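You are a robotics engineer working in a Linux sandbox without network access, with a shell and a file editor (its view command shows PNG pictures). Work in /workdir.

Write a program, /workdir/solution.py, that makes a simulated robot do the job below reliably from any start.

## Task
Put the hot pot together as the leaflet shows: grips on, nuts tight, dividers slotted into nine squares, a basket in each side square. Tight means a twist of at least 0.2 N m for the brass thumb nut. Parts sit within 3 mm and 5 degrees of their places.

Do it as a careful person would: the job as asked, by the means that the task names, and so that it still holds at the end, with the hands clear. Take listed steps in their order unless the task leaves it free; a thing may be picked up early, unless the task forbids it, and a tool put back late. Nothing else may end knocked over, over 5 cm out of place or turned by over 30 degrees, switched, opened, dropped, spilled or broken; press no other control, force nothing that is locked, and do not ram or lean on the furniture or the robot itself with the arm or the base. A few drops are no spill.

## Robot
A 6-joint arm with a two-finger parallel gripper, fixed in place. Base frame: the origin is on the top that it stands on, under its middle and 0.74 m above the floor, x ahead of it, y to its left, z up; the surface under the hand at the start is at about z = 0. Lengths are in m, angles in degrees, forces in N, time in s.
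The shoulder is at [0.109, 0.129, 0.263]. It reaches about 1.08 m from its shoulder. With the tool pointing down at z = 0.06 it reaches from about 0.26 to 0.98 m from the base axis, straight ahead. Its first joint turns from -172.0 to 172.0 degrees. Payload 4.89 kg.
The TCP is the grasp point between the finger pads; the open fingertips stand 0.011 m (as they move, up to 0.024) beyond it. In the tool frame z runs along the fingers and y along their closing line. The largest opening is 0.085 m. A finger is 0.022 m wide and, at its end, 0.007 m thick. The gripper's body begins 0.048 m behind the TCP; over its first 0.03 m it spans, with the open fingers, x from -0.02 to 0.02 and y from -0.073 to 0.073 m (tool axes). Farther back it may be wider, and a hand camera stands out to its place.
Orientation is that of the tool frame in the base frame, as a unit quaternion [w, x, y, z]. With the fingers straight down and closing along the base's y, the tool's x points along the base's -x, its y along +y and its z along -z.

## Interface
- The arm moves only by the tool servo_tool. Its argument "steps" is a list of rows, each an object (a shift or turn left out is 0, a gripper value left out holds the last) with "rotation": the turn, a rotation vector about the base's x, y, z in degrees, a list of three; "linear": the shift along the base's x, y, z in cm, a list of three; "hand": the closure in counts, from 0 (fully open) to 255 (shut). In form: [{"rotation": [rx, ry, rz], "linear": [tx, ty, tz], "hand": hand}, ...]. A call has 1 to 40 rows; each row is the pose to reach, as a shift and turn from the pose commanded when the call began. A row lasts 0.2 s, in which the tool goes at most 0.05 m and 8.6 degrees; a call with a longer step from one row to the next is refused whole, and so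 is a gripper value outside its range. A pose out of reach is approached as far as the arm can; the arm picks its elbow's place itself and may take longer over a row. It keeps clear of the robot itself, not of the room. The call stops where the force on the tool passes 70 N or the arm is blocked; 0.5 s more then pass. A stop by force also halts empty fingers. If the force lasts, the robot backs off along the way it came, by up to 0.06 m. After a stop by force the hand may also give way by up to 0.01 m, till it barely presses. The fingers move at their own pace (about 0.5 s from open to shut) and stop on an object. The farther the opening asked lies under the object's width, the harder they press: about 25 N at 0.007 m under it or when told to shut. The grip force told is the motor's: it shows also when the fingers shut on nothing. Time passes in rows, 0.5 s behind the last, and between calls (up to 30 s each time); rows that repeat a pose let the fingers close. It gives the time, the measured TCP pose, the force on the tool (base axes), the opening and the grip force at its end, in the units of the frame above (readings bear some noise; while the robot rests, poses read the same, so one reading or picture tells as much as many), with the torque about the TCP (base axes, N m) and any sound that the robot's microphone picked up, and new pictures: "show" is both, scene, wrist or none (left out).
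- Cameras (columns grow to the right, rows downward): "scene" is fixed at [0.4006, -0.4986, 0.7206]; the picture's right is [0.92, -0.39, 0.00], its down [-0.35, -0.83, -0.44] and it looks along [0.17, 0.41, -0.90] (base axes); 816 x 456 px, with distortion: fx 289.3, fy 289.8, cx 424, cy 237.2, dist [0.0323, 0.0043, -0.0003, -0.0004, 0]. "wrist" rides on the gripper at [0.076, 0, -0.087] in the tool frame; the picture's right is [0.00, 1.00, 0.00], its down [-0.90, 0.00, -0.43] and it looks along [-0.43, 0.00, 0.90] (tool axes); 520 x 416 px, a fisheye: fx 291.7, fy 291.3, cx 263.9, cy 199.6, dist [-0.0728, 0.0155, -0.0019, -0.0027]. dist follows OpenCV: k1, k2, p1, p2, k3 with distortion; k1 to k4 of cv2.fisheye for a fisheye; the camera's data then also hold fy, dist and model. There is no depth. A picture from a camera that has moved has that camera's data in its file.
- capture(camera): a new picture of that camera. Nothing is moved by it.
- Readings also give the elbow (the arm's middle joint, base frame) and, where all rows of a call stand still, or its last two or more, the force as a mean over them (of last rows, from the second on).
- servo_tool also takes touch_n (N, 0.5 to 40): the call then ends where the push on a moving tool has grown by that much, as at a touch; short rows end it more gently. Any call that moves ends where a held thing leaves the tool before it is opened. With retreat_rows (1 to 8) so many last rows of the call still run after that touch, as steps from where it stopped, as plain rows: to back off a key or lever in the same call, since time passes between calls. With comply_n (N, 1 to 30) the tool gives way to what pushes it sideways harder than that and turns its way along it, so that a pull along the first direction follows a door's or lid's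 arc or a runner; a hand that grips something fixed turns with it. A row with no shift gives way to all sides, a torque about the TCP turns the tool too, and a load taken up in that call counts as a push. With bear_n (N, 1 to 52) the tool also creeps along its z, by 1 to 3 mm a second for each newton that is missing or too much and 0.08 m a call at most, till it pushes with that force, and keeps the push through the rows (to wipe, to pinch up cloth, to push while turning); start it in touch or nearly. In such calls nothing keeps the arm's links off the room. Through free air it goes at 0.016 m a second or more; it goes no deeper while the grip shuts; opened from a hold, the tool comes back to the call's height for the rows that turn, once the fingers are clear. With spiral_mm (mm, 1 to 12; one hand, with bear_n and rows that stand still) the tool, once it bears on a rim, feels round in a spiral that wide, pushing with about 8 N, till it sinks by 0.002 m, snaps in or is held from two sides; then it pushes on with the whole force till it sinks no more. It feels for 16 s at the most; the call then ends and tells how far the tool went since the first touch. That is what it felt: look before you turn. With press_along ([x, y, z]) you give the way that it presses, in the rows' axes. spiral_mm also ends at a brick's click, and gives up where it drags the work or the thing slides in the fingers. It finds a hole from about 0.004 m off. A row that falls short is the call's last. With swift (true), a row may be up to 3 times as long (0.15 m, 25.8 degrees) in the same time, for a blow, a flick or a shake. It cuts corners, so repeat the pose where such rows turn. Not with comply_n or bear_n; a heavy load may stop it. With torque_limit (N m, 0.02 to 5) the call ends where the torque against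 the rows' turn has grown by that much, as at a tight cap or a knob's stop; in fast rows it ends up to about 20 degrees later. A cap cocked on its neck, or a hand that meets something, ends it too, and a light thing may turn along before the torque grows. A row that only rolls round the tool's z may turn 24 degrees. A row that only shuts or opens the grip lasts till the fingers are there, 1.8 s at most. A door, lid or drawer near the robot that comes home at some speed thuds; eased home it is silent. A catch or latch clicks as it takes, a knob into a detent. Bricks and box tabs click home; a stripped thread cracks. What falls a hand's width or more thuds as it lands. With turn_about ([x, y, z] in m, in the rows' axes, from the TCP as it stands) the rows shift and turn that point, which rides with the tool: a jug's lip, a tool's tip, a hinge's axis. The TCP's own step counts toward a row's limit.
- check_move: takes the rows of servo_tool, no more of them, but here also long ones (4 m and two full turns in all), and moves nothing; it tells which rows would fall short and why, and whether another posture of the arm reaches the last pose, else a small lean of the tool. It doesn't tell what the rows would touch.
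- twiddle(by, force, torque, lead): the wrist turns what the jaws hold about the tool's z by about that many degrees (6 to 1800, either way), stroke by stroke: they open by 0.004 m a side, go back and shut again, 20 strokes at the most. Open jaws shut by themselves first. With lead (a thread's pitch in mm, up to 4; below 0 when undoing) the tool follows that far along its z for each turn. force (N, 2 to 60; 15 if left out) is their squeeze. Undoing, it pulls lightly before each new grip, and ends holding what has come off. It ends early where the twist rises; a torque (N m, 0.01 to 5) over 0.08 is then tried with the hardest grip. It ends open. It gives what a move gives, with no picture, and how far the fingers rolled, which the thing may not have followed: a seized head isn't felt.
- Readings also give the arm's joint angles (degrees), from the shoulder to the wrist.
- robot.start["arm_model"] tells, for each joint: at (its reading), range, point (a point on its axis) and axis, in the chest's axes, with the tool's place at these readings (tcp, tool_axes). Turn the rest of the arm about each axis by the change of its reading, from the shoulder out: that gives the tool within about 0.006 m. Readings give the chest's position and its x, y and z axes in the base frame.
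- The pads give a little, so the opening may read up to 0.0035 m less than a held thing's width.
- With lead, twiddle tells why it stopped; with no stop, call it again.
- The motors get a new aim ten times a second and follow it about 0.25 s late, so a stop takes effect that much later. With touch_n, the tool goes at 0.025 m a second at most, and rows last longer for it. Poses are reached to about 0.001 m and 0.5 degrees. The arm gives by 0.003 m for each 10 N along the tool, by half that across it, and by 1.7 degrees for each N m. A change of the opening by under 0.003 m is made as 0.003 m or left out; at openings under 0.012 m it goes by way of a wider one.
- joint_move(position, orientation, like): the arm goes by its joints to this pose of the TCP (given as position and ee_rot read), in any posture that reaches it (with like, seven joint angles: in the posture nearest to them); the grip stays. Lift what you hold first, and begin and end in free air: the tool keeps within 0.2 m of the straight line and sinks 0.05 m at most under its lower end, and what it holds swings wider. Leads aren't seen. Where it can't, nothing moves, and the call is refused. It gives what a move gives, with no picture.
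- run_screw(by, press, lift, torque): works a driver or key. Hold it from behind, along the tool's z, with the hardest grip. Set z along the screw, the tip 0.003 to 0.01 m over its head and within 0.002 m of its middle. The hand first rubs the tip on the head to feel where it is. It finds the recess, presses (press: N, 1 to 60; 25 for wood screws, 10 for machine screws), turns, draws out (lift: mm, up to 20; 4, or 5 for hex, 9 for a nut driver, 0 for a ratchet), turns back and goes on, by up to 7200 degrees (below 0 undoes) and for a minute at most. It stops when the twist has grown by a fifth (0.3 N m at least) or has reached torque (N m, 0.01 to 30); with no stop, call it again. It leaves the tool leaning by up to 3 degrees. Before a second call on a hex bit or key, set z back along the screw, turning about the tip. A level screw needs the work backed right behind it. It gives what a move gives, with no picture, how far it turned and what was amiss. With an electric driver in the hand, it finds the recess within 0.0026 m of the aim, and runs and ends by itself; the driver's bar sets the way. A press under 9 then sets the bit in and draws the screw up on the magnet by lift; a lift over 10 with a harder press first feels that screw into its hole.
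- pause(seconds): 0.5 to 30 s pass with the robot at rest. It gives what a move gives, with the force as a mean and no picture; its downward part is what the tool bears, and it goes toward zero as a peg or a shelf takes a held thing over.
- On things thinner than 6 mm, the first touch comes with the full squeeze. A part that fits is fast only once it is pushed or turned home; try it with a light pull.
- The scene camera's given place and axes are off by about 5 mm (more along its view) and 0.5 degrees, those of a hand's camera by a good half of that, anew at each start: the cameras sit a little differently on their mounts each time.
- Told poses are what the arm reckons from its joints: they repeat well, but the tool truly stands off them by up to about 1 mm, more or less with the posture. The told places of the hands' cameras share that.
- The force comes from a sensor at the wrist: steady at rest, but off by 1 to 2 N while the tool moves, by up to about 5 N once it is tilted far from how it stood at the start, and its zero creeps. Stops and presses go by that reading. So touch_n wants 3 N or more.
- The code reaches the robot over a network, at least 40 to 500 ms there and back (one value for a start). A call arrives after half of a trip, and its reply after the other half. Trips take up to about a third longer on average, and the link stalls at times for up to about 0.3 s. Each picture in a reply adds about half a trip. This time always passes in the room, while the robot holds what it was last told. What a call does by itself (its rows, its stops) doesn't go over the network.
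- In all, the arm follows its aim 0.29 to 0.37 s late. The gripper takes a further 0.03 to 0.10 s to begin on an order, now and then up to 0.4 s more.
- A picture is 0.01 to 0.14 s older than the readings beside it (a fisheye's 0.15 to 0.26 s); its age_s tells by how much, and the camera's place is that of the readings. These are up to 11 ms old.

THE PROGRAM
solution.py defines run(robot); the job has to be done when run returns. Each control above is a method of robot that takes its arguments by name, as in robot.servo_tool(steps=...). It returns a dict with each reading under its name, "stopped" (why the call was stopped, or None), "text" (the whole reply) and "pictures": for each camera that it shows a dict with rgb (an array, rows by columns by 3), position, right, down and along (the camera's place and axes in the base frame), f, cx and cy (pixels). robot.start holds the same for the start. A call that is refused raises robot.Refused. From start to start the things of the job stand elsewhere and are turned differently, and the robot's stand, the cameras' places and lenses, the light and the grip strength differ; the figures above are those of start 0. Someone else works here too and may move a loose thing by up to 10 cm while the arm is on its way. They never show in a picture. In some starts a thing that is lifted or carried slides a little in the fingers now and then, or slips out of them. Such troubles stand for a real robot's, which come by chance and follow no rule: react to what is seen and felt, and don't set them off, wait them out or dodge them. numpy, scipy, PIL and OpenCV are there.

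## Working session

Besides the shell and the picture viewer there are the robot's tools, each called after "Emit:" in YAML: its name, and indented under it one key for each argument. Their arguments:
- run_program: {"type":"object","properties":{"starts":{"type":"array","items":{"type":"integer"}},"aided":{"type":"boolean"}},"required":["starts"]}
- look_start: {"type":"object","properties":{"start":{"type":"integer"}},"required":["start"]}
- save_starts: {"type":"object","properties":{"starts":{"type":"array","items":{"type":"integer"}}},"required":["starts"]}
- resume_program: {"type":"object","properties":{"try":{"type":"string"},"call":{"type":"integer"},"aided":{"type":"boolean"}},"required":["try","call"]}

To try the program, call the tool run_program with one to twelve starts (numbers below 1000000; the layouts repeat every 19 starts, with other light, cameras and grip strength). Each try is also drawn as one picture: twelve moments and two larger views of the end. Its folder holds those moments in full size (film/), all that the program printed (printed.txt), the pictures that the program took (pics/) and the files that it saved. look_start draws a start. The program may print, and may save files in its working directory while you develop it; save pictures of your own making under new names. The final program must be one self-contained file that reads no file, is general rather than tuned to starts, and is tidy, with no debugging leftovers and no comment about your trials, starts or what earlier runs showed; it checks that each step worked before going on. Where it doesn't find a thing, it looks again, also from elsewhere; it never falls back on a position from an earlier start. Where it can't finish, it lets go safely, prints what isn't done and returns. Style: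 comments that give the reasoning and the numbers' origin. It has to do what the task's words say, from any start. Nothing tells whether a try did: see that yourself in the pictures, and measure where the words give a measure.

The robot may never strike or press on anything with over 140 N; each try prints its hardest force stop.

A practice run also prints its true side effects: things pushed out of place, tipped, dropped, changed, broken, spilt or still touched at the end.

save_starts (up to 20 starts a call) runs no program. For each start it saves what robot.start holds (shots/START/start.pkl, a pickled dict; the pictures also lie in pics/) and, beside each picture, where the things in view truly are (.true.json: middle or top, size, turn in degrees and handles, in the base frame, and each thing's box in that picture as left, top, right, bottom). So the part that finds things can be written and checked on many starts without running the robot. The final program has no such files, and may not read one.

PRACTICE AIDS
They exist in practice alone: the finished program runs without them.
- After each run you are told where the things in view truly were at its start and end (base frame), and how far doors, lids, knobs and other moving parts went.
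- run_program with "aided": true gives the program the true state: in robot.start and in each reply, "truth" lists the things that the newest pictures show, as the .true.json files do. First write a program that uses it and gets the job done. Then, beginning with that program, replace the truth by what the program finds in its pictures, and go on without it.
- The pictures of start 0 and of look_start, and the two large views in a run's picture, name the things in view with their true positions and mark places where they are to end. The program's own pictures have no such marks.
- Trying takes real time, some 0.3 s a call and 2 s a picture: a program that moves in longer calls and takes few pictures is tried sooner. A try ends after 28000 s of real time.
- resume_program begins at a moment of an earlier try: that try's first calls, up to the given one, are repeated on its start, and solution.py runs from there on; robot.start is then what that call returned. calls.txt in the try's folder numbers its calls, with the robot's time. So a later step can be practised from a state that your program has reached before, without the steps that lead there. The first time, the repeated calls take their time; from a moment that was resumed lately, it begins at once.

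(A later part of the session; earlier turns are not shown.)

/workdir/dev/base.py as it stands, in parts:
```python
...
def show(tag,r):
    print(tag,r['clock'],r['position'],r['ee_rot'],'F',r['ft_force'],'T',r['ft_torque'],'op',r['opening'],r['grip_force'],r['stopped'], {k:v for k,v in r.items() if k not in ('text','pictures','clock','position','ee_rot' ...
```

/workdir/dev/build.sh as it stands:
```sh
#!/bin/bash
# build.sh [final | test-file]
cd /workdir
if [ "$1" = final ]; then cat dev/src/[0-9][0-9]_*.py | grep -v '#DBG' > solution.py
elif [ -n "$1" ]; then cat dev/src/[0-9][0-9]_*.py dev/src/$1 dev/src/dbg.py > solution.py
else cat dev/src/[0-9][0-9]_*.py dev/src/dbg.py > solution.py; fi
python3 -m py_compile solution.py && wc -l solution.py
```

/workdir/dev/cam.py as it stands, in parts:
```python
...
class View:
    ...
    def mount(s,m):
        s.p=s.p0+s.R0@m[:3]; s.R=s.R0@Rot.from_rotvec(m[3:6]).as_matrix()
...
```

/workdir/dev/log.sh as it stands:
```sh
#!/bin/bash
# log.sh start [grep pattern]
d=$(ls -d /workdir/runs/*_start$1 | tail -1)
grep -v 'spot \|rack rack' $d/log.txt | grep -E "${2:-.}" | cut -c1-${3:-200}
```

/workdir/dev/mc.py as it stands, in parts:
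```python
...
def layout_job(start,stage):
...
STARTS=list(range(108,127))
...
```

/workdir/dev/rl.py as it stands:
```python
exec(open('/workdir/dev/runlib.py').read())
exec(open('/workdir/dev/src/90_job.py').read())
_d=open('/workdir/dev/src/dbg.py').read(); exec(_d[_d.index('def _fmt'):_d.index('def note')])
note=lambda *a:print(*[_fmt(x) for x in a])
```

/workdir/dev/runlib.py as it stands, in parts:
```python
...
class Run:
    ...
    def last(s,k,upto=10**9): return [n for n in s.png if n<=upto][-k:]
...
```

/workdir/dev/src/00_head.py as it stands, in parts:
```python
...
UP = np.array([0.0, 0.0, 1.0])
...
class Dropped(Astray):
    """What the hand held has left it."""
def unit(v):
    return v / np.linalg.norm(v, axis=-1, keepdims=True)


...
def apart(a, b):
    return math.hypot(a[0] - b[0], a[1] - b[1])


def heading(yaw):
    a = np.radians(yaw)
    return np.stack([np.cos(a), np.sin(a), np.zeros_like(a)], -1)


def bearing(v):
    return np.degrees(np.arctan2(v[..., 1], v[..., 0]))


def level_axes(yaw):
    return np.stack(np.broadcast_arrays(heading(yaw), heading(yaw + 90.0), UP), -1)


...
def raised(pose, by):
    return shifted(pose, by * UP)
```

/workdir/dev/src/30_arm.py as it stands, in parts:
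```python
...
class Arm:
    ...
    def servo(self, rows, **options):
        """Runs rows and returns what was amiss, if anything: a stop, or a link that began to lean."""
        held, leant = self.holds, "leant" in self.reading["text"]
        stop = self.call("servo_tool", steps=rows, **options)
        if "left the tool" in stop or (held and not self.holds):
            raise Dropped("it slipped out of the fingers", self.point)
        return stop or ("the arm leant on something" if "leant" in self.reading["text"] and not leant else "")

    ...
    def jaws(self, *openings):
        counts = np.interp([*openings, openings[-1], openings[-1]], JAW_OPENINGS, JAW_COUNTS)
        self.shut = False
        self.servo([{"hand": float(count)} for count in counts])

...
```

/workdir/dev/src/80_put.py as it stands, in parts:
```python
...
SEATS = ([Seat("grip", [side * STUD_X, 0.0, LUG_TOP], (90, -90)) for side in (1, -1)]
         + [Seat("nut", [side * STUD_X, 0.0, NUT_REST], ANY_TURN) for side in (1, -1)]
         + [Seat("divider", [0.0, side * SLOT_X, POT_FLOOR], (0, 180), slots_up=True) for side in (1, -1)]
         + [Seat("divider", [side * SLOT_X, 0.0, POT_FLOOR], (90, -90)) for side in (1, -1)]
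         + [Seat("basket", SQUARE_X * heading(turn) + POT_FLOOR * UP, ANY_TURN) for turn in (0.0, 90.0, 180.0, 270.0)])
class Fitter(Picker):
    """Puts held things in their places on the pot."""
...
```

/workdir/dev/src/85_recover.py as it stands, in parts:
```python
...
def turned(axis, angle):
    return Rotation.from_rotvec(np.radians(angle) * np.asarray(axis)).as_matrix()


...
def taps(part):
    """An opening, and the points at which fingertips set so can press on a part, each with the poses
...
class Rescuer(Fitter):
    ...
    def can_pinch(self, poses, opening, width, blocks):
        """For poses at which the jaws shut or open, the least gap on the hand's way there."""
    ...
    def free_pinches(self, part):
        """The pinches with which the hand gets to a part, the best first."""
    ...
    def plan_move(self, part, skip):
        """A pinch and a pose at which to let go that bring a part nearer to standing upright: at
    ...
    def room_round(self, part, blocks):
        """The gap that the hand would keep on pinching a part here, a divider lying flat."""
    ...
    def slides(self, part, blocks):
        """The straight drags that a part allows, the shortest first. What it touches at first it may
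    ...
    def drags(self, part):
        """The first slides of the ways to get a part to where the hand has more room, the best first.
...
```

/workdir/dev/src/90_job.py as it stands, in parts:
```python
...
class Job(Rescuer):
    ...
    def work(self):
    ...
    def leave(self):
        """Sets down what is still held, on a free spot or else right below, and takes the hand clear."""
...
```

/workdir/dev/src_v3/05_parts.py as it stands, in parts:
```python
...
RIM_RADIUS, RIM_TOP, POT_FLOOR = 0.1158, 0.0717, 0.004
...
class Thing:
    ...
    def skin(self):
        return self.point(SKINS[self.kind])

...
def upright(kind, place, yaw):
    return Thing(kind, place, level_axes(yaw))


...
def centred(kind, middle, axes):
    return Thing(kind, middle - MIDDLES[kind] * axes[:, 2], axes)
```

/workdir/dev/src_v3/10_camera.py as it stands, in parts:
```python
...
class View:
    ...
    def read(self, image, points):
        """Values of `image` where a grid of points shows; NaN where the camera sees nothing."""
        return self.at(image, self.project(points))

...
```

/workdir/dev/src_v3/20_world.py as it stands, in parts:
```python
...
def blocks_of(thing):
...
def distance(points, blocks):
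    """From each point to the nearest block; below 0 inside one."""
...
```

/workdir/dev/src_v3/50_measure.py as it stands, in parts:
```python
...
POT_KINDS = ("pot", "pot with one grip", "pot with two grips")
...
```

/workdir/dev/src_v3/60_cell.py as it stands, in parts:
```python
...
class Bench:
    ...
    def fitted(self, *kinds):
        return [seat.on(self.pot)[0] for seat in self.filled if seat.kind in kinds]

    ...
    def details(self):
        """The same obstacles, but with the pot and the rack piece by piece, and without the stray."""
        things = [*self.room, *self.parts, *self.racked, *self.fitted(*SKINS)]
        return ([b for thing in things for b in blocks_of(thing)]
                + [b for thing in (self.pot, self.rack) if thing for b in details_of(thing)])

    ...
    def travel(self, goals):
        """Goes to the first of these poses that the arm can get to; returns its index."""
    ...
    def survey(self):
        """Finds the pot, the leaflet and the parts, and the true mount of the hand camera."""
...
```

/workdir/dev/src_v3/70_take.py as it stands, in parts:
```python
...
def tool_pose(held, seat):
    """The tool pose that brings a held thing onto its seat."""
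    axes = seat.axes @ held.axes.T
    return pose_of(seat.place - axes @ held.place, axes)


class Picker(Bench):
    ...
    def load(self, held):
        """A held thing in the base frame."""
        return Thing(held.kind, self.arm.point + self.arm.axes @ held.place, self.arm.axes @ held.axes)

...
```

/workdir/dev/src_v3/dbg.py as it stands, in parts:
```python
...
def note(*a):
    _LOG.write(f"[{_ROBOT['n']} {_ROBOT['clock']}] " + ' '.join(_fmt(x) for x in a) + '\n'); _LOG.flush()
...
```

```bash
cd /workdir/dev; cat > m3.py <<'EOF'
exec(open('/workdir/dev/mc.py').read())
k=int(sys.argv[1]); rng=np.random.default_rng(k); res=[]
for st in STARTS[k::2][:int(sys.argv[2])]:
    j=layout_job(st,0); line=''; ts=[]
    for i in range(12):
        kind=('nut','grip','basket')[i%3]
        j.filled=list(SEATS[:{'grip':rng.integers(2),'nut':2+rng.integers(2),'basket':8+rng.integers(3)}[kind]])
        j.pot.kind=POT_KINDS[len(j.fitted('grip'))]
        j.racked=list(j.all) if kind!='basket' else []
        parts=j.parts; j.parts=parts if kind!='basket' else parts[:1]
        while True:
            inside=kind!='basket' and rng.random()<0.4
            r=rng.uniform(0.06,0.105) if inside else rng.uniform(0.12,0.16)
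            a=rng.uniform(0,360) if inside or rng.random()<0.5 else j.pot.yaw+rng.choice([0,180])+rng.uniform(-20,20)
            p=j.pot.place+r*heading(a)
            tilt={'nut':rng.choice([0,180]),'grip':rng.choice([0,90]),'basket':90}[kind]
            d=centred(kind,p,level_axes(rng.uniform(0,360))@turned(X,tilt)); d.place[2]+=(POT_FLOOR if inside else 0)-d.skin[:,2].min()+0.0002
            g=distance(d.skin[d.skin[:,2]>0.0045],j.details()[:]).min() if True else 0
            wall=[b for b in j.details() if b[5]>0.005]
            g=distance(d.skin,wall).min()
            if 0<g<0.012 and (inside or distance(d.skin,blocks_of(j.pot)[:1]).min()>0): break
        j.stray=d; n=0; path=[d]; t=time.time()
        while n<5 and not j.plan_move(d,0):
            s=next(iter(j.drags(d)),None)
            if not s: n=-1; break
            d=j.stray=s[2]; n+=1; path.append(d)
        ts.append(time.time()-t); line+=' '+kind[0]+('i' if inside else 'o')+('X' if n<0 else str(n))
        res.append((st,kind,inside,n,len(j.filled),[(p.place,p.axes) for p in path])); j.parts=parts
    print(st%19,line,'time mean %.1f max %.1f'%(np.mean(ts),max(ts)),flush=True)
    pickle.dump(res,open(f'/workdir/dev/m3_{k}.pkl','wb'))
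EOF
export OMP_NUM_THREADS=1 OPENBLAS_NUM_THREADS=1; (timeout 560 python3 m3.py 0 6 > /tmp/m0.txt 2>&1 &) ; timeout 560 python3 m3.py 1 6 > /tmp/m1.txt 2>&1; cat /tmp/m0.txt /tmp/m1.txt
```

```text
13  ni0 gi0 bo0 ni0 gi0 bo0 no0 go0 bo0 no0 gi1 bo0 time mean 0.7 max 1.1
15  niX go0 bo0 ni0 gi1 bo0 noX go0 bo0 ni0 gi1 bo0 time mean 0.7 max 1.0
17  ni1 gi0 bo0 noX gi0 bo0 no0 go0 bo0 ni0 goX bo0 time mean 0.7 max 1.6
0  noX go0 bo0 ni0 go0 bo0 no1 go0 bo0 no0 gi0 bo0 time mean 0.8 max 1.9
2  ni1 go0 bo0 ni0 gi0 bo0 noX gi1 bo0 noX go0 bo0 time mean 0.8 max 1.6
14  noX go0 bo0 ni0 gi1 bo0 noX goX bo0 noX go0 bo0 time mean 0.7 max 1.5
16  ni0 gi1 bo0 ni0 go0 bo0 noX go0 bo0 noX gi0 bo0 time mean 0.6 max 1.1
18  no0 goX bo0 noX go0 bo0 ni0 go0 bo0 no0 gi0 bo0 time mean 0.6 max 0.9
1  ni1 gi1 bo0 noX go0 bo0 noX gi1 bo0 ni0 go0 bo0 time mean 0.8 max 1.5
3  noX go0 bo0 noX gi1 bo0 no0 gi1 bo0 ni0 gi1 bo0 time mean 0.8 max 1.2
5  ni0 go0 bo0 no1 gi1 bo0 ni1 gi0 bo0 noX go0 bo0 time mean 0.8 max 1.8
```

```bash
cd /workdir/dev; cat > /tmp/a.py <<'EOF'
exec(open('/workdir/dev/mc.py').read())
R=sum((pickle.load(open(f'/workdir/dev/m3_{k}.pkl','rb')) for k in (0,1)),[])
J={}
for st,kind,inside,n,nf,path in R:
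    if n<0:
        j=J.setdefault(st,None) or layout_job(st,0); J[st]=j
        j.filled=list(SEATS[:nf]); j.pot.kind=POT_KINDS[len(j.fitted('grip'))]; j.racked=list(j.all)
        d=j.stray=Thing(kind,*path[-1]); L=(d.middle-j.pot.place)@j.pot.axes
        op,spots=taps(d); b=j.details()
        print(st%19,kind,len(path),'tilt %.0f'%d.tilt,(L*1e3).round(0),'r %.0f'%(np.hypot(*L[:2])*1e3),'pinches',len(j.free_pinches(d)),'best tap gap %.1f'%(j.can_pinch(spots[0][1],op,op,b).max()*1e3), 'room %.0f'%(j.room_round(d,b)*1e3), len(j.slides(d,b)))
EOF
python3 /tmp/a.py; diff <(sed -n '/def in_the_open/,/def set_down/p' src_v3/85_recover.py) /dev/null | cut -c3-; sed -n '/^def taps/,/^def backed/p' src_v3/85_recover.py
```

```text
15 nut 1 tilt 180 [ 6. 96.  9.] r 96 pinches 0 best tap gap 0.9 room -22 0
15 nut 1 tilt 0 [-126.   29.    9.] r 129 pinches 0 best tap gap -8.5 room -35 0
17 nut 1 tilt 180 [133. -25.   5.] r 135 pinches 0 best tap gap -11.9 room -35 0
17 grip 1 tilt 0 [134.  22.   7.] r 136 pinches 0 best tap gap -11.9 room -35 0
0 nut 1 tilt 180 [133.  -8.   5.] r 133 pinches 0 best tap gap -14.8 room -35 0
2 nut 1 tilt 0 [134. -16.   9.] r 135 pinches 0 best tap gap -12.7 room -35 0
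2 nut 1 tilt 0 [127. -41.   9.] r 133 pinches 0 best tap gap -3.2 room -30 0
4 nut 1 tilt 0 [135.  38.   9.] r 140 pinches 0 best tap gap -7.6 room -35 0
4 nut 1 tilt 0 [135.  25.   9.] r 138 pinches 0 best tap gap -13.0 room -35 0
4 grip 1 tilt 0 [-134.  -15.    7.] r 135 pinches 0 best tap gap -6.7 room -35 0
4 nut 1 tilt 180 [139. -14.   5.] r 140 pinches 0 best tap gap -13.6 room -35 0
14 nut 1 tilt 180 [132.   9.   5.] r 132 pinches 0 best tap gap -13.4 room -35 0
14 nut 1 tilt 180 [-128.   32.    5.] r 132 pinches 0 best tap gap -8.3 room -35 0
14 grip 1 tilt 90 [-125.    9.   14.] r 125 pinches 0 best tap gap -12.0 room -35 0
14 nut 1 tilt 0 [135.   4.   9.] r 135 pinches 0 best tap gap -12.6 room -35 0
16 nut 1 tilt 180 [130. -22.   5.] r 132 pinches 0 best tap gap -11.2 room -35 0
16 nut 1 tilt 180 [-134.   27.    5.] r 137 pinches 0 best tap gap -10.5 room -35 0
18 grip 1 tilt 90 [149.   0.  14.] r 149 pinches 0 best tap gap -12.0 room -35 0
18 nut 1 tilt 180 [129.  -1.   5.] r 129 pinches 0 best tap gap -13.3 room -35 0
1 nut 1 tilt 0 [128. -26.   9.] r 131 pinches 0 best tap gap -10.0 room -35 0
1 nut 1 tilt 180 [129.  33.   5.] r 134 pinches 0 best tap gap -9.0 room -35 0
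3 nut 1 tilt 180 [135.  15.   5.] r 135 pinches 0 best tap gap -12.8 room -35 0
3 nut 1 tilt 0 [127.  51.   9.] r 137 pinches 0 best tap gap 0.0 room -23 0
5 nut 1 tilt 180 [-137.   17.    5.] r 138 pinches 0 best tap gap -11.3 room -35 0
44d0
    def in_the_open(self, part, blocks):
        """Whether a part that lies here leaves the hand room to spare."""
        if part.kind == "divider":
            return distance(self.laid_flat(part).skin, blocks).min() > 0.005 and self.room_round(part) > 0.02
        standing = [b for b in blocks if b[5] > part.skin[:, 2].min() + 0.003]
        column = part.middle * [1, 1, 0] + np.outer([0.01, LUG_TOP], UP)
        return distance(column, standing + STAND).min() > 0.055 and 0.35 < apart(part.middle, SHOULDER) < 0.9

    def drags(self, part):
        """Ways to slide a part into the open, the shortest first, as (opening, pose, shifts): first
        along itself, if need be, and then straight. It may graze things on the way."""
        blocks = [b for b in self.details() if distance(part.middle, [b]) < 0.45]
        opening, poses = taps(part)
        poses = np.array(poses)[self.can_pinch(np.array(poses), opening, opening, blocks) > 0.002]
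        plan, table = self.table_round(part.middle, 0.18, 0.06)
        ground = (table > 0.4) | (np.linalg.norm(plan.points - self.pot.place, axis=-1) < RIM_RADIUS / 2)
        least, lengthwise = min(0.0, distance(part.skin, blocks).min()) - 0.002, heading(bearing(part.axes[:, 0]))
        for way in sorted((plan.points[ground] - part.middle) * [1, 1, 0], key=np.linalg.norm):
            there = Thing(part.kind, part.place + way, part.axes)
            if np.linalg.norm(way) < 0.025 or not self.in_the_open(there, blocks):
                continue
            for corner in (way / 2, *np.outer([0.03, -0.03, 0.07, -0.07, 0.12, -0.12], lengthwise)):
                shifts = np.vstack([np.linspace(0.0, corner, 18), np.linspace(corner, way, 18)])
                if distance(part.skin + shifts[:, None], blocks).min() > least:
                    yield from ((opening, pose, shifts) for pose in poses
                                if self.can_pinch(shifted(pose, shifts), opening, opening, blocks).min() > 0.002)

    def drag(self, part):
        """Slides a part under the pads, which hold better on it than it does on the table; tells
        whether there was a way to do that."""
        for opening, pose, shifts in itertools.islice(self.drags(part), 6):
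            self.arm.jaws(opening)
            with contextlib.suppress(NoWay):
                self.reach_in(pose)
                self.arm.feel(raised(pose, -0.01), 4.0)
                self.stray.place += shifts[-1]
                self.arm.servo(self.arm.rows_to(shifted(self.arm.pose, shifts)), bear_n=10.0, press_along=[0, 0, -1])
                note('dragged', shifts[17] * 1e3, shifts[-1] * 1e3, self.arm.pose, self.arm.reading['ft_force'])  #DBG
                self.arm.straight(raised(self.arm.pose, 0.005))
                self.back_off()
                return True
        return False

    def set_down(self, goal):
def taps(part):
    """An opening, and poses just over a part from which fingertips set so can press on it. Two that
    stand apart keep a divider from turning."""
    yaw = bearing(part.axes[:, 0])
    if part.kind == "divider":
        return 0.03, [corner_at(part.point([x, 0.0, MIDDLES["divider"]]) + 0.005 * UP, 0.03, yaw + turn)
                      for x in (0.0, 0.025, -0.025, 0.05, -0.05, 0.07, -0.07) for turn in (90, -90, 0, 180)]
    top = part.skin[part.skin[:, 2] > part.skin[:, 2].max() - 0.003].mean(0)
    leans = ((0, 0), (-20, 0), (20, 0), (0, 20), (0, -20), (-40, 0), (0, 40), (0, -40))
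    return 0.0, [corner_at(top + 0.006 * UP, 0.0, yaw + turn, *lean) for lean in leans for turn in range(0, 360, 20)]


def backed(poses, by):
```

```bash
cd /workdir/dev; cat > src/t13.py <<'EOF'

def run(robot):
    j = Job(robot); j.survey()
    rng = np.random.default_rng(int(abs(j.arm.mount[0]) * 1e9))
    del SEATS[5:]; del SEATS[3]
    Fitter.tighten = lambda s, seat: None
    done = {1}
    put = Fitter.put
    def drop(s, seat, retaken):
        k = len(s.filled)
        if k in done: return put(s, seat, retaken)
        done.add(k)
        out = unit((s.rack.place - s.pot.place) * [1, 1, 0])
        gap = apart(s.rack.place, s.pot.place)
        goals = []
        for _ in range(40):
            if seat.kind == 'divider':
                spot = s.pot.place + out * rng.uniform(0.145, max(0.16, gap - 0.12)) + np.cross(UP, out) * rng.uniform(-0.06, 0.06)
                yaw = bearing(out) + 90 + rng.uniform(-20, 20) + rng.choice([0, 180])
                goals.append(raised(tool_pose(s.held, upright('divider', spot, yaw)), 0.10) + [0, 0, 0, 0, 0, rng.choice([-25, 25])])
            else:
                a = s.pot.yaw + rng.choice([90, -90]) + rng.uniform(-40, 40)
                spot = s.pot.place + heading(a) * (0.082 if seat.kind == 'grip' else 0.092)
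                goals.append(raised(tool_pose(s.held, upright(seat.kind, spot, a + rng.choice([90, -90]))), 0.085))
        s.travel(goals); s.arm.jaws(0.04); s.arm.servo([{}] * 3); note('INJECTED', k, gap)
        raise Dropped('injected', s.arm.point)
    Fitter.put = drop
    try: j.work()
    except Trouble as t: print('Stopped', t); j.leave()
EOF
./build.sh t13.py
```

```text
2808 solution.py
```

Emit:
run_program:
  starts: [9,28,12,15,47,4]

```text
start 9: the program ran to its end; ended at 1157 s after 437 calls; force stops 0; side effects: none; picture: runs/069_start9/film.png
truly, at the start (base frame, m): hot pot middle [0.532, -0.15, 0.042], turned -40.0 degrees; divider middle [0.316, 0.155, 0.039], turned 43.0 degrees; divider middle [0.344, 0.126, 0.039], turned 43.0 degrees; divider middle [0.371, 0.097, 0.039], turned 43.0 degrees; divider middle [0.399, 0.068, 0.039], turned 43.0 degrees; dipping basket middle [0.74, -0.397, 0.055], turned -170.0 degrees; dipping basket middle [0.671, -0.476, 0.055], turned -138.0 degrees; dipping basket middle [0.974, -0.349, 0.055], turned 170.0 degrees; dipping basket middle [0.816, -0.457, 0.055], turned 142.0 degrees; wooden grip middle [0.408, -0.305, 0.007], turned -92.0 degrees; wooden grip middle [0.651, -0.333, 0.007], turned 131.0 degrees; brass thumb nut middle [0.752, -0.231, 0.007], turned 129.0 degrees; brass thumb nut middle [0.938, -0.476, 0.007], turned -110.0 degrees
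truly, at the end (base frame, m): hot pot middle [0.531, -0.151, 0.042], turned -40.0 degrees; divider middle [0.509, -0.179, 0.033], turned -40.0 degrees; divider middle [0.344, 0.126, 0.039], turned 43.0 degrees; divider middle [0.371, 0.097, 0.039], turned 43.0 degrees; divider middle [0.399, 0.068, 0.039], turned 43.0 degrees; dipping basket middle [0.74, -0.397, 0.055], turned -170.0 degrees; dipping basket middle [0.671, -0.476, 0.055], turned -138.0 degrees; dipping basket middle [0.974, -0.349, 0.055], turned 170.0 degrees; dipping basket middle [0.816, -0.457, 0.055], turned 142.0 degrees; wooden grip middle [0.419, -0.057, 0.065], turned -41.0 degrees; wooden grip middle [0.644, -0.245, 0.065], turned 140.0 degrees; brass thumb nut middle [0.42, -0.056, 0.085], turned -117.0 degrees; brass thumb nut middle [0.938, -0.476, 0.007], turned -110.0 degrees; leaflet middle [0.744, 0.002, 0.133], turned -46.0 degrees; divider rack middle [0.358, 0.112, 0.014], turned -47.0 degrees
Setback: injected
Setback: injected
Setback: injected

start 28: the program ran to its end; ended at 1453 s after 545 calls; force stops 0; side effects: none; picture: runs/069_start28/film.png
truly, at the start (base frame, m): hot pot middle [0.532, -0.15, 0.042], turned -40.0 degrees; divider middle [0.316, 0.155, 0.039], turned 43.0 degrees; divider middle [0.344, 0.126, 0.039], turned 43.0 degrees; divider middle [0.371, 0.097, 0.039], turned 43.0 degrees; divider middle [0.399, 0.068, 0.039], turned 43.0 degrees; dipping basket middle [0.74, -0.397, 0.055], turned -170.0 degrees; dipping basket middle [0.671, -0.476, 0.055], turned -138.0 degrees; dipping basket middle [0.974, -0.349, 0.055], turned 170.0 degrees; dipping basket middle [0.816, -0.457, 0.055], turned 142.0 degrees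; wooden grip middle [0.408, -0.305, 0.007], turned -92.0 degrees; wooden grip middle [0.651, -0.333, 0.007], turned 131.0 degrees; brass thumb nut middle [0.752, -0.231, 0.007], turned 129.0 degrees; brass thumb nut middle [0.938, -0.476, 0.007], turned -110.0 degrees; divider rack middle [0.357, 0.112, 0.014], turned -47.0 degrees; leaflet middle [0.744, 0.002, 0.133], turned -46.0 degrees
truly, at the end (base frame, m): hot pot middle [0.531, -0.15, 0.042], turned -40.0 degrees; divider middle [0.509, -0.177, 0.033], turned 140.0 degrees; divider middle [0.344, 0.126, 0.039], turned 43.0 degrees; divider middle [0.371, 0.097, 0.039], turned 43.0 degrees; divider middle [0.398, 0.068, 0.039], turned 43.0 degrees; dipping basket middle [0.74, -0.397, 0.055], turned -170.0 degrees; dipping basket middle [0.671, -0.476, 0.055], turned -138.0 degrees; dipping basket middle [0.974, -0.349, 0.055], turned 170.0 degrees; dipping basket middle [0.816, -0.457, 0.055], turned 142.0 degrees; wooden grip middle [0.421, -0.055, 0.065], turned 140.0 degrees; wooden grip middle [0.643, -0.244, 0.065], turned 140.0 degrees; brass thumb nut middle [0.42, -0.055, 0.085], turned 38.0 degrees; brass thumb nut middle [0.938, -0.476, 0.007], turned -110.0 degrees; leaflet middle [0.744, 0.002, 0.133], turned -46.0 degrees; divider rack middle [0.357, 0.112, 0.014], turned -47.0 degrees
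Setback: injected
Setback: injected
Setback: injected
Setback: it slipped out of the fingers
Setback: it slipped out of the fingers

start 12: the program ran to its end; ended at 1159 s after 466 calls; force stops 0; side effects: none; picture: runs/069_start12/film.png
truly, at the start (base frame, m): 
truly, at the end (base frame, m): hot pot middle [0.297, -0.411, 0.042], turned 16.0 degrees; divider middle [0.287, -0.377, 0.033], turned 16.0 degrees; divider middle [0.361, -0.125, 0.039], turned 3.0 degrees; divider middle [0.363, -0.165, 0.039], turned 3.0 degrees; divider middle [0.365, -0.203, 0.039], turned 3.0 degrees; dipping basket middle [0.253, -0.637, 0.055], turned 22.0 degrees; dipping basket middle [0.128, -0.712, 0.055], turned 165.0 degrees; dipping basket middle [0.415, -0.909, 0.055], turned 44.0 degrees; dipping basket middle [0.432, -0.631, 0.055], turned 34.0 degrees; wooden grip middle [0.157, -0.451, 0.065], turned -164.0 degrees; wooden grip middle [0.438, -0.371, 0.065], turned 16.0 degrees; brass thumb nut middle [0.172, -0.788, 0.007], turned -76.0 degrees; brass thumb nut middle [0.438, -0.371, 0.085], turned -101.0 degrees; leaflet middle [0.611, -0.457, 0.133], turned -92.0 degrees; divider rack middle [0.363, -0.145, 0.014], turned -87.0 degrees
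Setback: injected
Setback: injected
Setback: injected

start 15: the program ran to its end; ended at 970 s after 406 calls; force stops 0; side effects: none; picture: runs/069_start15/film.png
truly, at the start (base frame, m): 
truly, at the end (base frame, m): hot pot middle [0.33, -0.435, 0.042], turned -86.0 degrees; divider middle [0.297, -0.435, 0.033], turned -92.0 degrees; divider middle [0.329, -0.105, 0.039], turned 1.0 degrees; divider middle [0.331, -0.145, 0.039], turned 1.0 degrees; divider middle [0.332, -0.185, 0.039], turned 1.0 degrees; dipping basket middle [0.276, -0.736, 0.055], turned 22.0 degrees; dipping basket middle [0.146, -0.938, 0.055], turned 4.0 degrees; dipping basket middle [0.108, -0.67, 0.055], turned -101.0 degrees; dipping basket middle [0.148, -0.471, 0.055], turned 111.0 degrees; wooden grip middle [0.319, -0.29, 0.065], turned 93.0 degrees; wooden grip middle [0.339, -0.581, 0.065], turned 94.0 degrees; brass thumb nut middle [0.06, -0.732, 0.007], turned 98.0 degrees; brass thumb nut middle [0.319, -0.289, 0.085], turned 7.0 degrees; leaflet middle [0.604, -0.449, 0.133], turned -93.0 degrees; divider rack middle [0.33, -0.125, 0.014], turned -89.0 degrees
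Setback: it slipped out of the fingers
Setback: injected
Setback: injected
Setback: the hand met something on its way down
Setback: the divider does not sit in its place

start 47: the program ran to its end; ended at 4137 s after 1444 calls; force stops 0; side effects: none; picture: runs/069_start47/film.png
truly, at the start (base frame, m): hot pot middle [0.532, -0.15, 0.042], turned -40.0 degrees; divider middle [0.316, 0.155, 0.039], turned 43.0 degrees; divider middle [0.344, 0.126, 0.039], turned 43.0 degrees; divider middle [0.371, 0.097, 0.039], turned 43.0 degrees; divider middle [0.399, 0.068, 0.039], turned 43.0 degrees; dipping basket middle [0.74, -0.397, 0.055], turned -170.0 degrees; dipping basket middle [0.671, -0.476, 0.055], turned -138.0 degrees; dipping basket middle [0.974, -0.349, 0.055], turned 170.0 degrees; dipping basket middle [0.816, -0.457, 0.055], turned 142.0 degrees; wooden grip middle [0.408, -0.305, 0.007], turned -92.0 degrees; wooden grip middle [0.651, -0.333, 0.007], turned 131.0 degrees; brass thumb nut middle [0.752, -0.231, 0.007], turned 129.0 degrees; brass thumb nut middle [0.938, -0.476, 0.007], turned -110.0 degrees; leaflet middle [0.744, 0.002, 0.133], turned -46.0 degrees; divider rack middle [0.357, 0.112, 0.014], turned -47.0 degrees
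truly, at the end (base frame, m): hot pot middle [0.535, -0.149, 0.042], turned -39.0 degrees; divider middle [0.316, 0.155, 0.039], turned 43.0 degrees; divider middle [0.344, 0.126, 0.039], turned 43.0 degrees; divider middle [0.371, 0.097, 0.039], turned 43.0 degrees; divider middle [0.399, 0.068, 0.039], turned 43.0 degrees; dipping basket middle [0.74, -0.397, 0.055], turned -170.0 degrees; dipping basket middle [0.671, -0.476, 0.055], turned -138.0 degrees; dipping basket middle [0.974, -0.349, 0.055], turned 170.0 degrees; dipping basket middle [0.816, -0.457, 0.055], turned 142.0 degrees; wooden grip middle [0.539, -0.235, 0.011], turned 94.0 degrees; wooden grip middle [0.42, -0.057, 0.065], turned 141.0 degrees; brass thumb nut middle [0.752, -0.231, 0.007], turned 129.0 degrees; brass thumb nut middle [0.938, -0.476, 0.007], turned -110.0 degrees; leaflet middle [0.744, 0.002, 0.133], turned -46.0 degrees; divider rack middle [0.357, 0.112, 0.014], turned -47.0 degrees
Setback: injected
Setback: the jaws shut to 73.2 mm, which is no grip
Setback: the hand cannot get at the grip where it lies
Setback: the hand cannot get at the grip where it lies
Setback: the hand cannot get at the grip where it lies
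Setback: the hand cannot get at the grip where it lies
Setback: the grip is nowhere to be seen
Setback: the grip is nowhere to be seen
Setback: the hand cannot get at the grip where it lies
Setback: the grip is nowhere to be seen
Setback: the grip does not stand so that it can be taken as usual
Setback: the grip is nowhere to be seen
Setback: the arm has no free way there
Setback: the arm has no free way there
Setback: the arm has no free way there
Setback: the arm has no free way there
Setback: the arm has no free way there
Setback: the arm has no free way there
Setback: the arm has no free way there
Setback: the arm has no free way there
Setback: the arm has no free way there
Setback: the arm has no free way there
Setback: the arm has no free way there
Setback: the arm has no free way there
Setback: the arm has no free way there
Stopped too many setbacks

start 4: the program ran to its end; ended at 1925 s after 791 calls; force stops 0; side effects: none; picture: runs/069_start4/film.png
truly, at the start (base frame, m): 
truly, at the end (base frame, m): hot pot middle [0.312, -0.496, 0.042], turned -90.0 degrees; divider middle [0.276, -0.496, 0.033], turned -90.0 degrees; divider middle [0.394, -0.154, 0.039], turned -3.0 degrees; divider middle [0.392, -0.194, 0.039], turned -3.0 degrees; divider middle [0.39, -0.234, 0.039], turned -3.0 degrees; dipping basket middle [0.094, -0.665, 0.055], turned -100.0 degrees; dipping basket middle [0.536, -0.742, 0.055], turned -148.0 degrees; dipping basket middle [0.318, -0.971, 0.055], turned 177.0 degrees; dipping basket middle [0.489, -0.946, 0.055], turned -46.0 degrees; wooden grip middle [0.312, -0.642, 0.065], turned 89.0 degrees; wooden grip middle [0.312, -0.35, 0.065], turned 90.0 degrees; brass thumb nut middle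 [0.186, -0.914, 0.007], turned 99.0 degrees; brass thumb nut middle [0.312, -0.35, 0.085], turned -37.0 degrees; leaflet middle [0.618, -0.405, 0.133], turned -91.0 degrees; divider rack middle [0.393, -0.174, 0.014], turned -93.0 degrees
Setback: injected
Setback: it slipped out of the fingers
Setback: injected
Setback: injected
```

```bash
cd /workdir/dev; ./log.sh 47 'INJECT|TROUBLE|located|dragged|stage|limit|pinch|shut|anew|set down|STUCK' 170 | head -70; for s in 15 4; do echo "--- $s"; ./log.sh $s 'INJECT|TROUBLE|located|dragged|stage|limit' 150; done
```

```text
[51 129.3] shut 0.028 0.0279 38.9 [ 0.41 -0.3   0.03 -2.06  0.12  0.11] (-0.7 1 0.1)
[57 144.1] INJECTED 0 0.3411
[57 144.1] TROUBLE injected 
[80 202.9] located grip[528.6,-232.7,12.1 yaw -5.43 tilt 11.4,-1.2] 11.55
[80 202.9] stage 0 1 1
[88 224.6] pinch [  0.53  -0.23   0.03  73.08 -45.01  16.37] 0.08 [-11.95   0.    15.05]
[89 227.0] shut 0.08 0.0732 0.2 [  0.53  -0.23   0.03  73.05 -44.81  16.33] (-0.1 -3.9 0.1)
[89 227.0] TROUBLE the jaws shut to 73.2 mm, which is no grip 
[122 320.7] located grip[534.8,-232.8,11.0 yaw -2.32 tilt 10.1,-0.0] 10.2
[122 320.7] TROUBLE the hand cannot get at the grip where it lies 
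[170 455.3] located grip[534.5,-234.2,11.5 yaw -4.52 tilt 10.8,0.1] 10.86
[170 455.3] TROUBLE the hand cannot get at the grip where it lies 
[184 492.0] located grip[534.3,-234.2,10.7 yaw -3.87 tilt 9.9,-0.0] 9.904
[184 492.0] TROUBLE the hand cannot get at the grip where it lies 
[215 578.2] located grip[534.4,-234.4,11.5 yaw -4.47 tilt 11.0,-0.0] 11.08
[215 578.2] TROUBLE the hand cannot get at the grip where it lies 
[382 1077.7] TROUBLE the grip is nowhere to be seen 
[565 1631.1] TROUBLE the grip is nowhere to be seen 
[638 1842.9] located grip[536.0,-232.9,18.3 yaw -2.74 tilt 19.3,-3.0] 19.96
[647 1874.6] dragged [-6.91 29.19  0.    0.  ] to [ 0.5267 -0.2033  0.0248] -1.675 (-0.6 2.5 2.4)
[680 1962.5] located grip[535.2,-233.4,19.9 yaw -3.66 tilt 22.6,-0.4] 23.21
[689 1991.7] dragged [15.86 47.42  0.    0.  ] to [ 0.5483 -0.1858  0.0263] -3.494 (-2.2 -1.1 7.3)
[723 2086.4] located grip[538.2,-233.1,19.4 yaw -0.54 tilt 21.8,-0.4] 22.38
[734 2124.7] dragged [13.26 48.21  0.    0.  ] to [ 0.5488 -0.1848  0.0259] -0.3755 (-2 -4.2 10.2)
[831 2405.9] located grip[539.7,-234.1,18.9 yaw 0.57 tilt 21.4,-0.0] 21.89
[841 2441.2] dragged [12.46 48.42  0.    0.  ] to [ 0.5496 -0.1857  0.0253] 0.5651 (-1.2 -3.3 10.2)
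[875 2535.2] located grip[541.3,-236.0,20.0 yaw 1.21 tilt 22.1,-1.8] 22.8
[886 2574.0] dragged [11.29 48.71  0.    0.  ] to [ 0.5499 -0.1871  0.0264] 1.949 (-1.2 -2.2 8.1)
[981 2843.3] located grip[726.4,-80.6,19.4 yaw -121.05 tilt -52.5,-21.6] 82.27
[981 2843.3] TROUBLE the hand cannot get at the grip where it lies 
[1144 3334.7] TROUBLE the grip is nowhere to be seen 
[1161 3373.6] shut 0.028 0.0279 38.6 [   0.65   -0.34    0.03 -138.95  -14.66    0.16] (0.5 0.7 0.2)
[1200 3470.6] TROUBLE the grip does not stand so that it can be taken as usual 
[1343 3887.5] TROUBLE the grip is nowhere to be seen 
[1372 3971.3] TROUBLE the arm has no free way there 
[1378 3987.3] TROUBLE the arm has no free way there 
[1384 4000.8] TROUBLE the arm has no free way there 
[1390 4014.4] TROUBLE the arm has no free way there 
[1396 4028.0] TROUBLE the arm has no free way there 
[1402 4041.7] TROUBLE the arm has no free way there 
[1408 4055.3] TROUBLE the arm has no free way there 
[1414 4068.8] TROUBLE the arm has no free way there 
[1420 4082.4] TROUBLE the arm has no free way there 
[1426 4096.0] TROUBLE the arm has no free way there 
[1432 4109.5] TROUBLE the arm has no free way there 
[1438 4123.0] TROUBLE the arm has no free way there 
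[1444 4136.7] TROUBLE the arm has no free way there 
--- 15
[46 107.5] TROUBLE it slipped out of the fingers 
[67 159.3] located grip[289.8,-433.7,4.2 yaw 76.46 tilt 0.2,-0.2] 0.3215
[67 159.3] stage 0 23 6
[105 264.3] located grip[581.5,-91.3,-0.2 yaw -240.82 tilt 0.0,0.6] 0.6243
[181 426.7] INJECTED 2 0.3481
[181 426.7] TROUBLE injected 
[205 488.3] located nut[253.7,-389.9,3.6 yaw -195.00 tilt -0.0,-0.1] 0.05508
[205 488.3] stage 0 9 6
[240 576.0] located nut[579.4,-89.6,-0.6 yaw 15.00 tilt -0.0,0.0] 6.749e-05
[291 688.8] INJECTED 3 0.3158
[291 688.8] TROUBLE injected 
[312 741.4] located divider[407.0,-342.8,51.9 yaw -107.68 tilt 28.2,49.9] 89.91
[312 741.4] stage 0 110 4
[315 753.2] TROUBLE the hand met something on its way down 
[330 790.3] located divider[407.3,-342.9,51.8 yaw -108.87 tilt 28.0,50.0] 89.87
[330 790.3] stage 0 106 4
[375 892.8] TROUBLE the divider does not sit in its place 
[396 942.5] located divider[294.3,-434.1,3.1 yaw -91.23 tilt -0.5,-2.9] 2.987
--- 4
[47 109.1] INJECTED 0 0.364
[47 109.1] TROUBLE injected 
[70 165.7] located grip[393.9,-490.0,4.1 yaw -266.93 tilt 0.0,-0.8] 0.7962
[70 165.7] stage 0 4 3
[106 258.6] located grip[442.6,-345.2,-0.2 yaw 49.91 tilt 0.1,0.0] 0.1139
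[155 357.8] TROUBLE it slipped out of the fingers 
[176 410.9] located grip[279.4,-741.4,-0.2 yaw -269.82 tilt 0.0,0.0] 0.03526
[228 523.4] INJECTED 2 0.3641
[228 523.4] TROUBLE injected 
[251 579.3] located nut[221.4,-511.9,3.8 yaw -0.00 tilt 0.0,-0.1] 0.1062
[251 579.3] stage 0 8 6
[285 660.9] located nut[442.1,-345.8,-0.2 yaw -0.00 tilt -0.1,0.0] 0.1215
[332 764.3] INJECTED 3 0.3321
[332 764.3] TROUBLE injected 
[353 817.1] located divider[337.5,-293.4,1.4 yaw -152.68 tilt -0.1,-57.3] 89.92
[362 849.7] dragged [79.63  4.89  0.   -6.28] to [ 0.4105 -0.3212  0.001 ] 162.2 (-4.1 0.2 9.9)
[378 887.4] located divider[412.5,-293.3,1.9 yaw -188.14 tilt -0.0,57.3] 90.27
[378 887.4] stage 1 20 7
[410 967.0] located divider[247.5,-532.4,73.4 yaw -257.91 tilt 0.8,57.2] 92.38
[410 967.0] stage 1 188 6
[444 1052.4] located divider[246.6,-532.3,73.5 yaw -256.69 tilt 0.8,57.2] 92.53
[444 1052.4] stage 1 186 6
[474 1131.7] located divider[247.5,-531.9,73.6 yaw -257.42 tilt 0.8,57.2] 92.42
[474 1131.7] stage 1 195 6
[508 1216.8] located divider[246.9,-530.4,73.4 yaw -258.40 tilt 0.8,57.2] 92.28
[508 1216.8] stage 1 202 6
[539 1296.9] located divider[247.3,-531.6,73.5 yaw -75.25 tilt -0.7,-57.2] 92.59
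[539 1296.9] stage 1 199 6
[570 1377.4] located divider[247.4,-532.5,73.6 yaw -76.58 tilt -0.7,-57.2] 92.35
[570 1377.4] stage 1 192 6
[604 1462.6] located divider[247.1,-533.1,73.4 yaw -257.43 tilt 0.7,57.2] 92.4
[604 1462.6] stage 1 185 6
[638 1546.0] located divider[247.2,-531.8,73.7 yaw -256.17 tilt 0.7,57.2] 92.54
[638 1546.0] stage 1 202 6
[668 1624.3] located divider[247.3,-532.8,73.5 yaw -77.97 tilt -0.8,-57.2] 92.38
[668 1624.3] stage 1 190 6
[703 1709.3] located divider[246.4,-532.0,73.4 yaw -255.25 tilt 0.6,57.2] 92.35
[703 1709.3] stage 1 181 6
[737 1793.7] located divider[246.8,-531.5,73.7 yaw -76.34 tilt -0.7,-57.2] 92.52
[737 1793.7] stage 0 195 1
```

```bash
cd /workdir/dev; cat src/55_fallen.py | sed -n 1,130p; sed -n '/def table_pose/,/def plan_move/p' src/85_recover.py
```

```text
# ---------------------------------------------------------------------------------- fallen parts
# A part that has slipped out of the fingers may lie anywhere and any way up.

TABLE = [block((0.0, 0.0), 0.0, 0.0, 0.0, 0.0, 5.0)]
COMPASS = heading(np.arange(0.0, 360.0, 22.5))[:, :2]


def in_sight(points, eye, blocks):
    """Whether nothing of these obstacles hides each point; the last 8 mm don't count."""
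    steps = np.arange(0.008, 0.12, 0.002)[:, None, None]
    return (distance(points + steps * unit(eye - points), blocks) > 0).all(0)


def patches(view, kind):
    """The pixels of each patch that has this kind's colour."""
    mask = (view.looks[PATCHES[kind][0]] > 0.4) & view.free
    labels, _ = ndimage.label(ndimage.binary_closing(mask, iterations=2))
    found = [np.transpose(pixels[::-1]) for pixels in ndimage.value_indices(labels, ignore_value=0).values()]
    return [pixels for pixels in found if len(pixels) > 25]


def size_of(kind):
    return np.linalg.norm(BODIES[kind] - MIDDLES[kind] * UP, axis=1).max()


def crossings(views, kind, spot, reach, blocks):
    """Points near a spot, and outside these obstacles, at which the lines of sight to such
    patches in two pictures meet; those with most of the colour round them first."""
    sights = [[(view.place, view.rays(pixels.mean(0))) for pixels in patches(view, kind)] for view in views]
    points = []
    for first, second in itertools.combinations(sights, 2):
        for (a, ray_a), (b, ray_b) in itertools.product(first, second):
            s, t = np.linalg.lstsq(np.column_stack([ray_a, -ray_b]), b - a, rcond=None)[0]
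            point, gap = (a + s * ray_a + b + t * ray_b) / 2, np.linalg.norm(a + s * ray_a - b - t * ray_b)
            if gap < 0.015 and -0.01 < point[2] < 0.19 and apart(point, spot) < reach and distance(point, blocks) > 0:
                points.append(point)

    def colour(point):
        round_it = point + rings((0.003, 0.0), (0.007, 0.0))[None]
        return sum(np.nansum(view.read(view.looks[PATCHES[kind][0]], round_it)) for view in views)

    points.sort(key=colour, reverse=True)
    return [p for k, p in enumerate(points) if all(np.linalg.norm(p - q) > size_of(kind) for q in points[:k])]


def cup_shows(views, basket):
    """How speckled the pictures are where a basket's perforated cup would be."""
    x, y, z = np.meshgrid(*[np.linspace(-0.016, 0.016, 5)] * 3)
    points = basket.point(np.stack([x, y, z + BASKET_RIM / 2], -1).reshape(25, 5, 3))
    greys = [np.log(view.rgb[..., 1] + 10.0) for view in views]
    specks = [view.read(cv2.blur(np.abs(grey - cv2.medianBlur(grey, 5)), (5, 5)), points)
              for view, grey in zip(views, greys)]
    return np.median(np.nan_to_num(specks), axis=(1, 2)).mean()


# The ways in which each part comes to lie, as turns about its y and x, and how far off those it is
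# at times when it leans on something. A silhouette from above hardly tells a slight lean.
LIES = {"grip": ([(0, 0), (0, 90), (40, 0), (-40, 0)], (6.0, 10.0)),
        "nut": ([(0, 0), (0, 180), (0, 90), (0, -90)], (5.0, 5.0)),
        "basket": ([(0, 0), (0, 180), (0, 90), (0, -90), (0, 45), (0, -45)], (20.0, 20.0))}


def fit_body(views, kind, middle, blocks):
    """Turns and shifts a part till it rests on something and, in each picture, its coloured body
    reaches as far every way as the patch near `middle` does. Returns the part and the share of
    those reaches that fit."""
    seen = []
    for view in views:
        spot, reach = view.project(middle), view.focal[0] * size_of(kind) / np.linalg.norm(middle - view.place)
        near = [(np.linalg.norm(pixels - spot, axis=1).min(), pixels) for pixels in patches(view, kind)]
        gap, pixels = min(near, key=lambda pair: pair[0], default=(math.inf, None))
        if gap < reach:
            pixels = pixels[np.linalg.norm(pixels - spot, axis=1) < 2 * reach]
            seen.append((view, (pixels @ COMPASS.T).max(0) + 0.5))
    if len(seen) < 2:
        return None, 0.0
    blocks = [b for b in blocks if distance(middle, [b]) < 0.11] + TABLE
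    lies, leans = LIES[kind]

    def misses(part):
        body = part.point(BODIES[kind])
        miss = np.concatenate([(view.project(body) @ COMPASS.T).max(0) - reaches for view, reaches in seen])
        return miss - np.tanh(miss).mean()             # blur makes all patches a little too wide or narrow

    def costs(part, soft):
        # A patch is often too small, being partly hidden or in deep shade, but seldom too large.
        # A basket may also lie on its stem, which is not among its points.
        miss = misses(part) / soft
        resting = distance(part.skin, blocks).min() / (0.004 if kind == "basket" else 0.001) / soft
        return np.append(softened(miss) * np.where(miss < 0, 1.5, 1.0), 3.0 * softened(resting))

    def settled(part):
        scale, state = spread(0.02, 0.02, 0.02, *leans, 0.0 if kind in ROUND_KINDS else 30.0), np.zeros(6)
        for soft in (4.0, 1.0):
            fitted = least_squares(lambda x: np.append(costs(part.nudged(x * scale), soft), 2.0 * softened(x / 2.0)),
                                   state, max_nfev=20)
            state = fitted.x
        part = part.nudged(state * scale)
        return 2 * fitted.cost - (1500.0 * cup_shows(views, part) if kind == "basket" else 0.0), part

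    fits = []
    for lie in lies:
        turns = Rotation.from_euler("ZYX", [(yaw, *lie) for yaw in range(0, 180, 15)], degrees=True).as_matrix()
        fits.append(settled(min((centred(kind, middle, axes) for axes in turns),
                                key=lambda part: (softened(misses(part) / 4.0) ** 2).sum())))
    part = min(fits, key=lambda pair: pair[0])[1]
    note('body', part, part.tilt, len(seen), [(round(c), round(p.tilt)) for c, p in fits])  #DBG
    return part, (np.abs(misses(part)) < 2.0).sum() / (len(COMPASS) * max(3, len(seen)))


class Edges:
    """Where several pictures show edges, by their direction. A divider mirrors what is round it,
    so it has no colour to be known by."""
    BINS = 12

    def __init__(self, views, known):
        self.views, self.maps = views, []
        for view in views:
            image = np.log(cv2.GaussianBlur(view.rgb, (0, 0), 0.8) + 20.0)
            image = np.stack([image.mean(-1), 2.0 * image @ np.float32(NOT_GREEN)], -1)
            slope_y, slope_x = np.gradient(image, axis=(0, 1))
            blind = cv2.dilate((~view.free).astype(np.uint8), np.ones((5, 5), np.uint8))
            for divider in known:
                rim = view.project(divider.point(DIVIDER_RIM[0])).round().astype(np.int32)
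                cv2.polylines(blind, [rim], True, 1, 5)
            maps = []
            for c, s, _ in heading(np.arange(self.BINS) * 180.0 / self.BINS):
                clean = np.abs(slope_y * c - slope_x * s) - 1.5 * np.abs(slope_x * c + slope_y * s)
                strength = np.sqrt(ramp(clean.max(-1), 0.005, 0.09)) * (blind == 0)
                maps.append(cv2.GaussianBlur(strength.astype(np.float32), (0, 0), 0.8))
    def table_pose(self, held, width, up, slack, spots):
        """The best pose for letting go of a part on the table, with `up` (in the tool's axes)
        within `slack` of upright; or None. A nut or basket that is laid on its side has to leave
        room for the hand to lean in from its top."""
        lean = math.degrees(math.acos(np.clip(-up[2], -1.0, 1.0)))
        opening, blocks = min(0.085, width + 0.012), self.blocks(but=[self.stray])
        for eased in np.linspace(0.0, min(slack, lean), 4):
            if lean - eased > MOST_LEAN:
                continue
            upward = turned(unit(np.cross(UP, up) + 1e-9), eased) @ up
            balls, skin = hand_balls(opening), held.skin
            height = max(-(skin @ upward).min(), (balls[:, 3] - balls[:, :3] @ upward).max() - 0.002)
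            if height + (skin @ upward).min() > 0.005:
                continue           # the hand would meet the table first, and the part would fall
            leans = np.degrees([math.asin(-upward[0]), math.atan2(-upward[1], -upward[2])])
            for spot in spots:
                poses = np.array([make_pose(height * UP, yaw, *leans) for yaw in np.arange(0.0, 360.0, 20.0)])
                poses[:, :2] = (spot - tool_axes(poses) @ skin.mean(0))[:, :2]
                gaps = np.minimum(self.can_pinch(poses, opening, width, blocks), posture(poses)[0] / 2)
                if held.kind in ROUND_KINDS and abs(up @ held.axes[:, 2]) < 0.5:
                    tops = bearing(tool_axes(poses) @ held.axes[:, 2])
                    next_poses = np.array([make_pose(spot + 0.03 * UP, yaw, -45.0) for yaw in tops])
                    gaps = np.minimum(gaps, clearance(next_poses, balls, blocks))
                if gaps.max() > 0.003:
                    return poses[np.argmax(np.minimum(gaps, 0.015) - 0.002 * self.turning(poses) - (gaps <= 0.003))]
        return None

    def rim_places(self):
        """Where a divider can lie across the pot's rim, either face up, with its top edge standing
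        17 mm out over it, so that the hand can take it by its faces and stand it up. Those that
        the hand gets at in the most ways come first."""
        rated = []
        for turn in (90, -90, 105, -105, 75, -75, 120, -120, 60, -60):     # clear of the nuts
            out = heading(self.pot.yaw + turn)
            pair = [Thing("divider", self.pot.place + 0.075 * out + (RIM_TOP + 0.001) * UP,
                          np.column_stack([side * np.cross(UP, out), side * UP, out])) for side in (1, -1)]
            ways = sum(pinch.held.axes[2, 2] < -0.7 for pinch in self.free_pinches(pair[0]))
            if ways:
                rated.append((min(ways, 12), pair))
        return [place for _, pair in sorted(rated, key=lambda entry: -entry[0]) for place in pair]

    def plan_move(self, part, skip):
```

```bash
cd /workdir/dev; cat > /tmp/a.py <<'EOF'
exec(open('rl.py').read())
r=Run('069_start47'); ns=r.last(4,80)+r.last(2,122); print(ns); r.show(ns,3)
EOF
python3 /tmp/a.py; ./log.sh 47 'near' 220 | head -12
```

```text
[73, 76, 78, 80, 119, 122]
[71 174.7] near ((grip[525.3,-232.3,4.3 yaw -4.06 tilt -0.0,-1.7] 0.6562) (grip[583.4,52.7,32.4 yaw 67.91 tilt -36.5,2.3] 0.6042) (grip[649.0,-23.1,33.8 yaw 45.00 tilt -40.8,5.3] 0.6042))
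[80 202.9] near ((grip[528.6,-232.7,12.1 yaw -5.43 tilt 11.4,-1.2] 0.4219) (grip[519.2,-255.4,101.5 yaw 89.84 tilt 56.1,9.0] 0.2708))
[104 265.6] near ((grip[534.8,-233.6,11.8 yaw -3.36 tilt 10.8,-1.8] 0.375) (grip[517.0,-261.4,110.4 yaw -105.93 tilt 46.4,33.2] 0.2708) (grip[554.7,-246.9,140.8 yaw 9.62 tilt 4.1,-2.5] 0.1667))
[113 292.6] near ((grip[533.2,-234.8,4.9 yaw -3.28 tilt 0.0,-3.7] 0.5938) (grip[707.9,-105.8,85.4 yaw -5.54 tilt -27.9,50.0] 0.2917) (grip[632.4,-35.1,86.5 yaw 69.77 tilt -32.9,-4.3] 0.25))
[122 320.7] near ((grip[534.8,-232.8,11.0 yaw -2.32 tilt 10.1,-0.0] 0.4531) (grip[528.3,-259.1,102.0 yaw 88.94 tilt 56.2,6.5] 0.25))
[135 351.6] near ((grip[532.0,-224.9,29.6 yaw -195.82 tilt 9.3,45.1] 0.2969) (grip[525.3,-260.5,108.4 yaw 12.41 tilt -49.0,11.5] 0.2708) (grip[614.3,-272.2,131.5 yaw -218.86 tilt 19.4,-14.5] 0.2083))
[144 378.4] near ((grip[534.4,-234.4,9.0 yaw -4.91 tilt 6.3,2.7] 0.5312) (grip[582.5,48.3,35.2 yaw 68.65 tilt -38.2,1.6] 0.625) (grip[654.5,-13.1,23.7 yaw 47.92 tilt -39.2,8.3] 0.6458))
[152 400.9] near ((grip[719.8,30.2,118.4 yaw -196.29 tilt 17.9,17.9] 0.2344) (grip[597.1,-63.3,44.7 yaw -227.08 tilt 49.2,28.8] 0.1875) (grip[595.6,-83.8,53.4 yaw -16.70 tilt -5.6,50.2] 0.25))
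[160 422.4] near ((grip[624.0,45.4,154.7 yaw -43.56 tilt 8.4,55.3] 0.2031) (grip[631.3,85.0,155.6 yaw 46.89 tilt -5.2,5.9] 0.2188) (grip[596.5,-22.2,94.9 yaw -253.52 tilt 30.0,-9.4] 0.2188))
[170 455.3] near ((grip[534.5,-234.2,11.5 yaw -4.52 tilt 10.8,0.1] 0.4375) (grip[537.4,-257.5,104.2 yaw 48.07 tilt -52.3,-4.0] 0.1875))
[184 492.0] near ((grip[534.3,-234.2,10.7 yaw -3.87 tilt 9.9,-0.0] 0.4531) (grip[523.1,-263.4,109.9 yaw -99.29 tilt 48.5,29.9] 0.3333) (grip[560.2,-247.9,140.6 yaw 10.26 tilt 3.9,-0.4] 0.1875))
[198 529.1] near ((grip[535.9,-234.4,13.4 yaw -4.71 tilt 12.2,-0.8] 0.3906) (grip[637.9,-244.8,135.9 yaw 28.96 tilt -21.1,-12.7] 0.1719) (grip[521.6,-255.6,105.9 yaw 7.65 tilt -47.4,4.5] 0.25))
```

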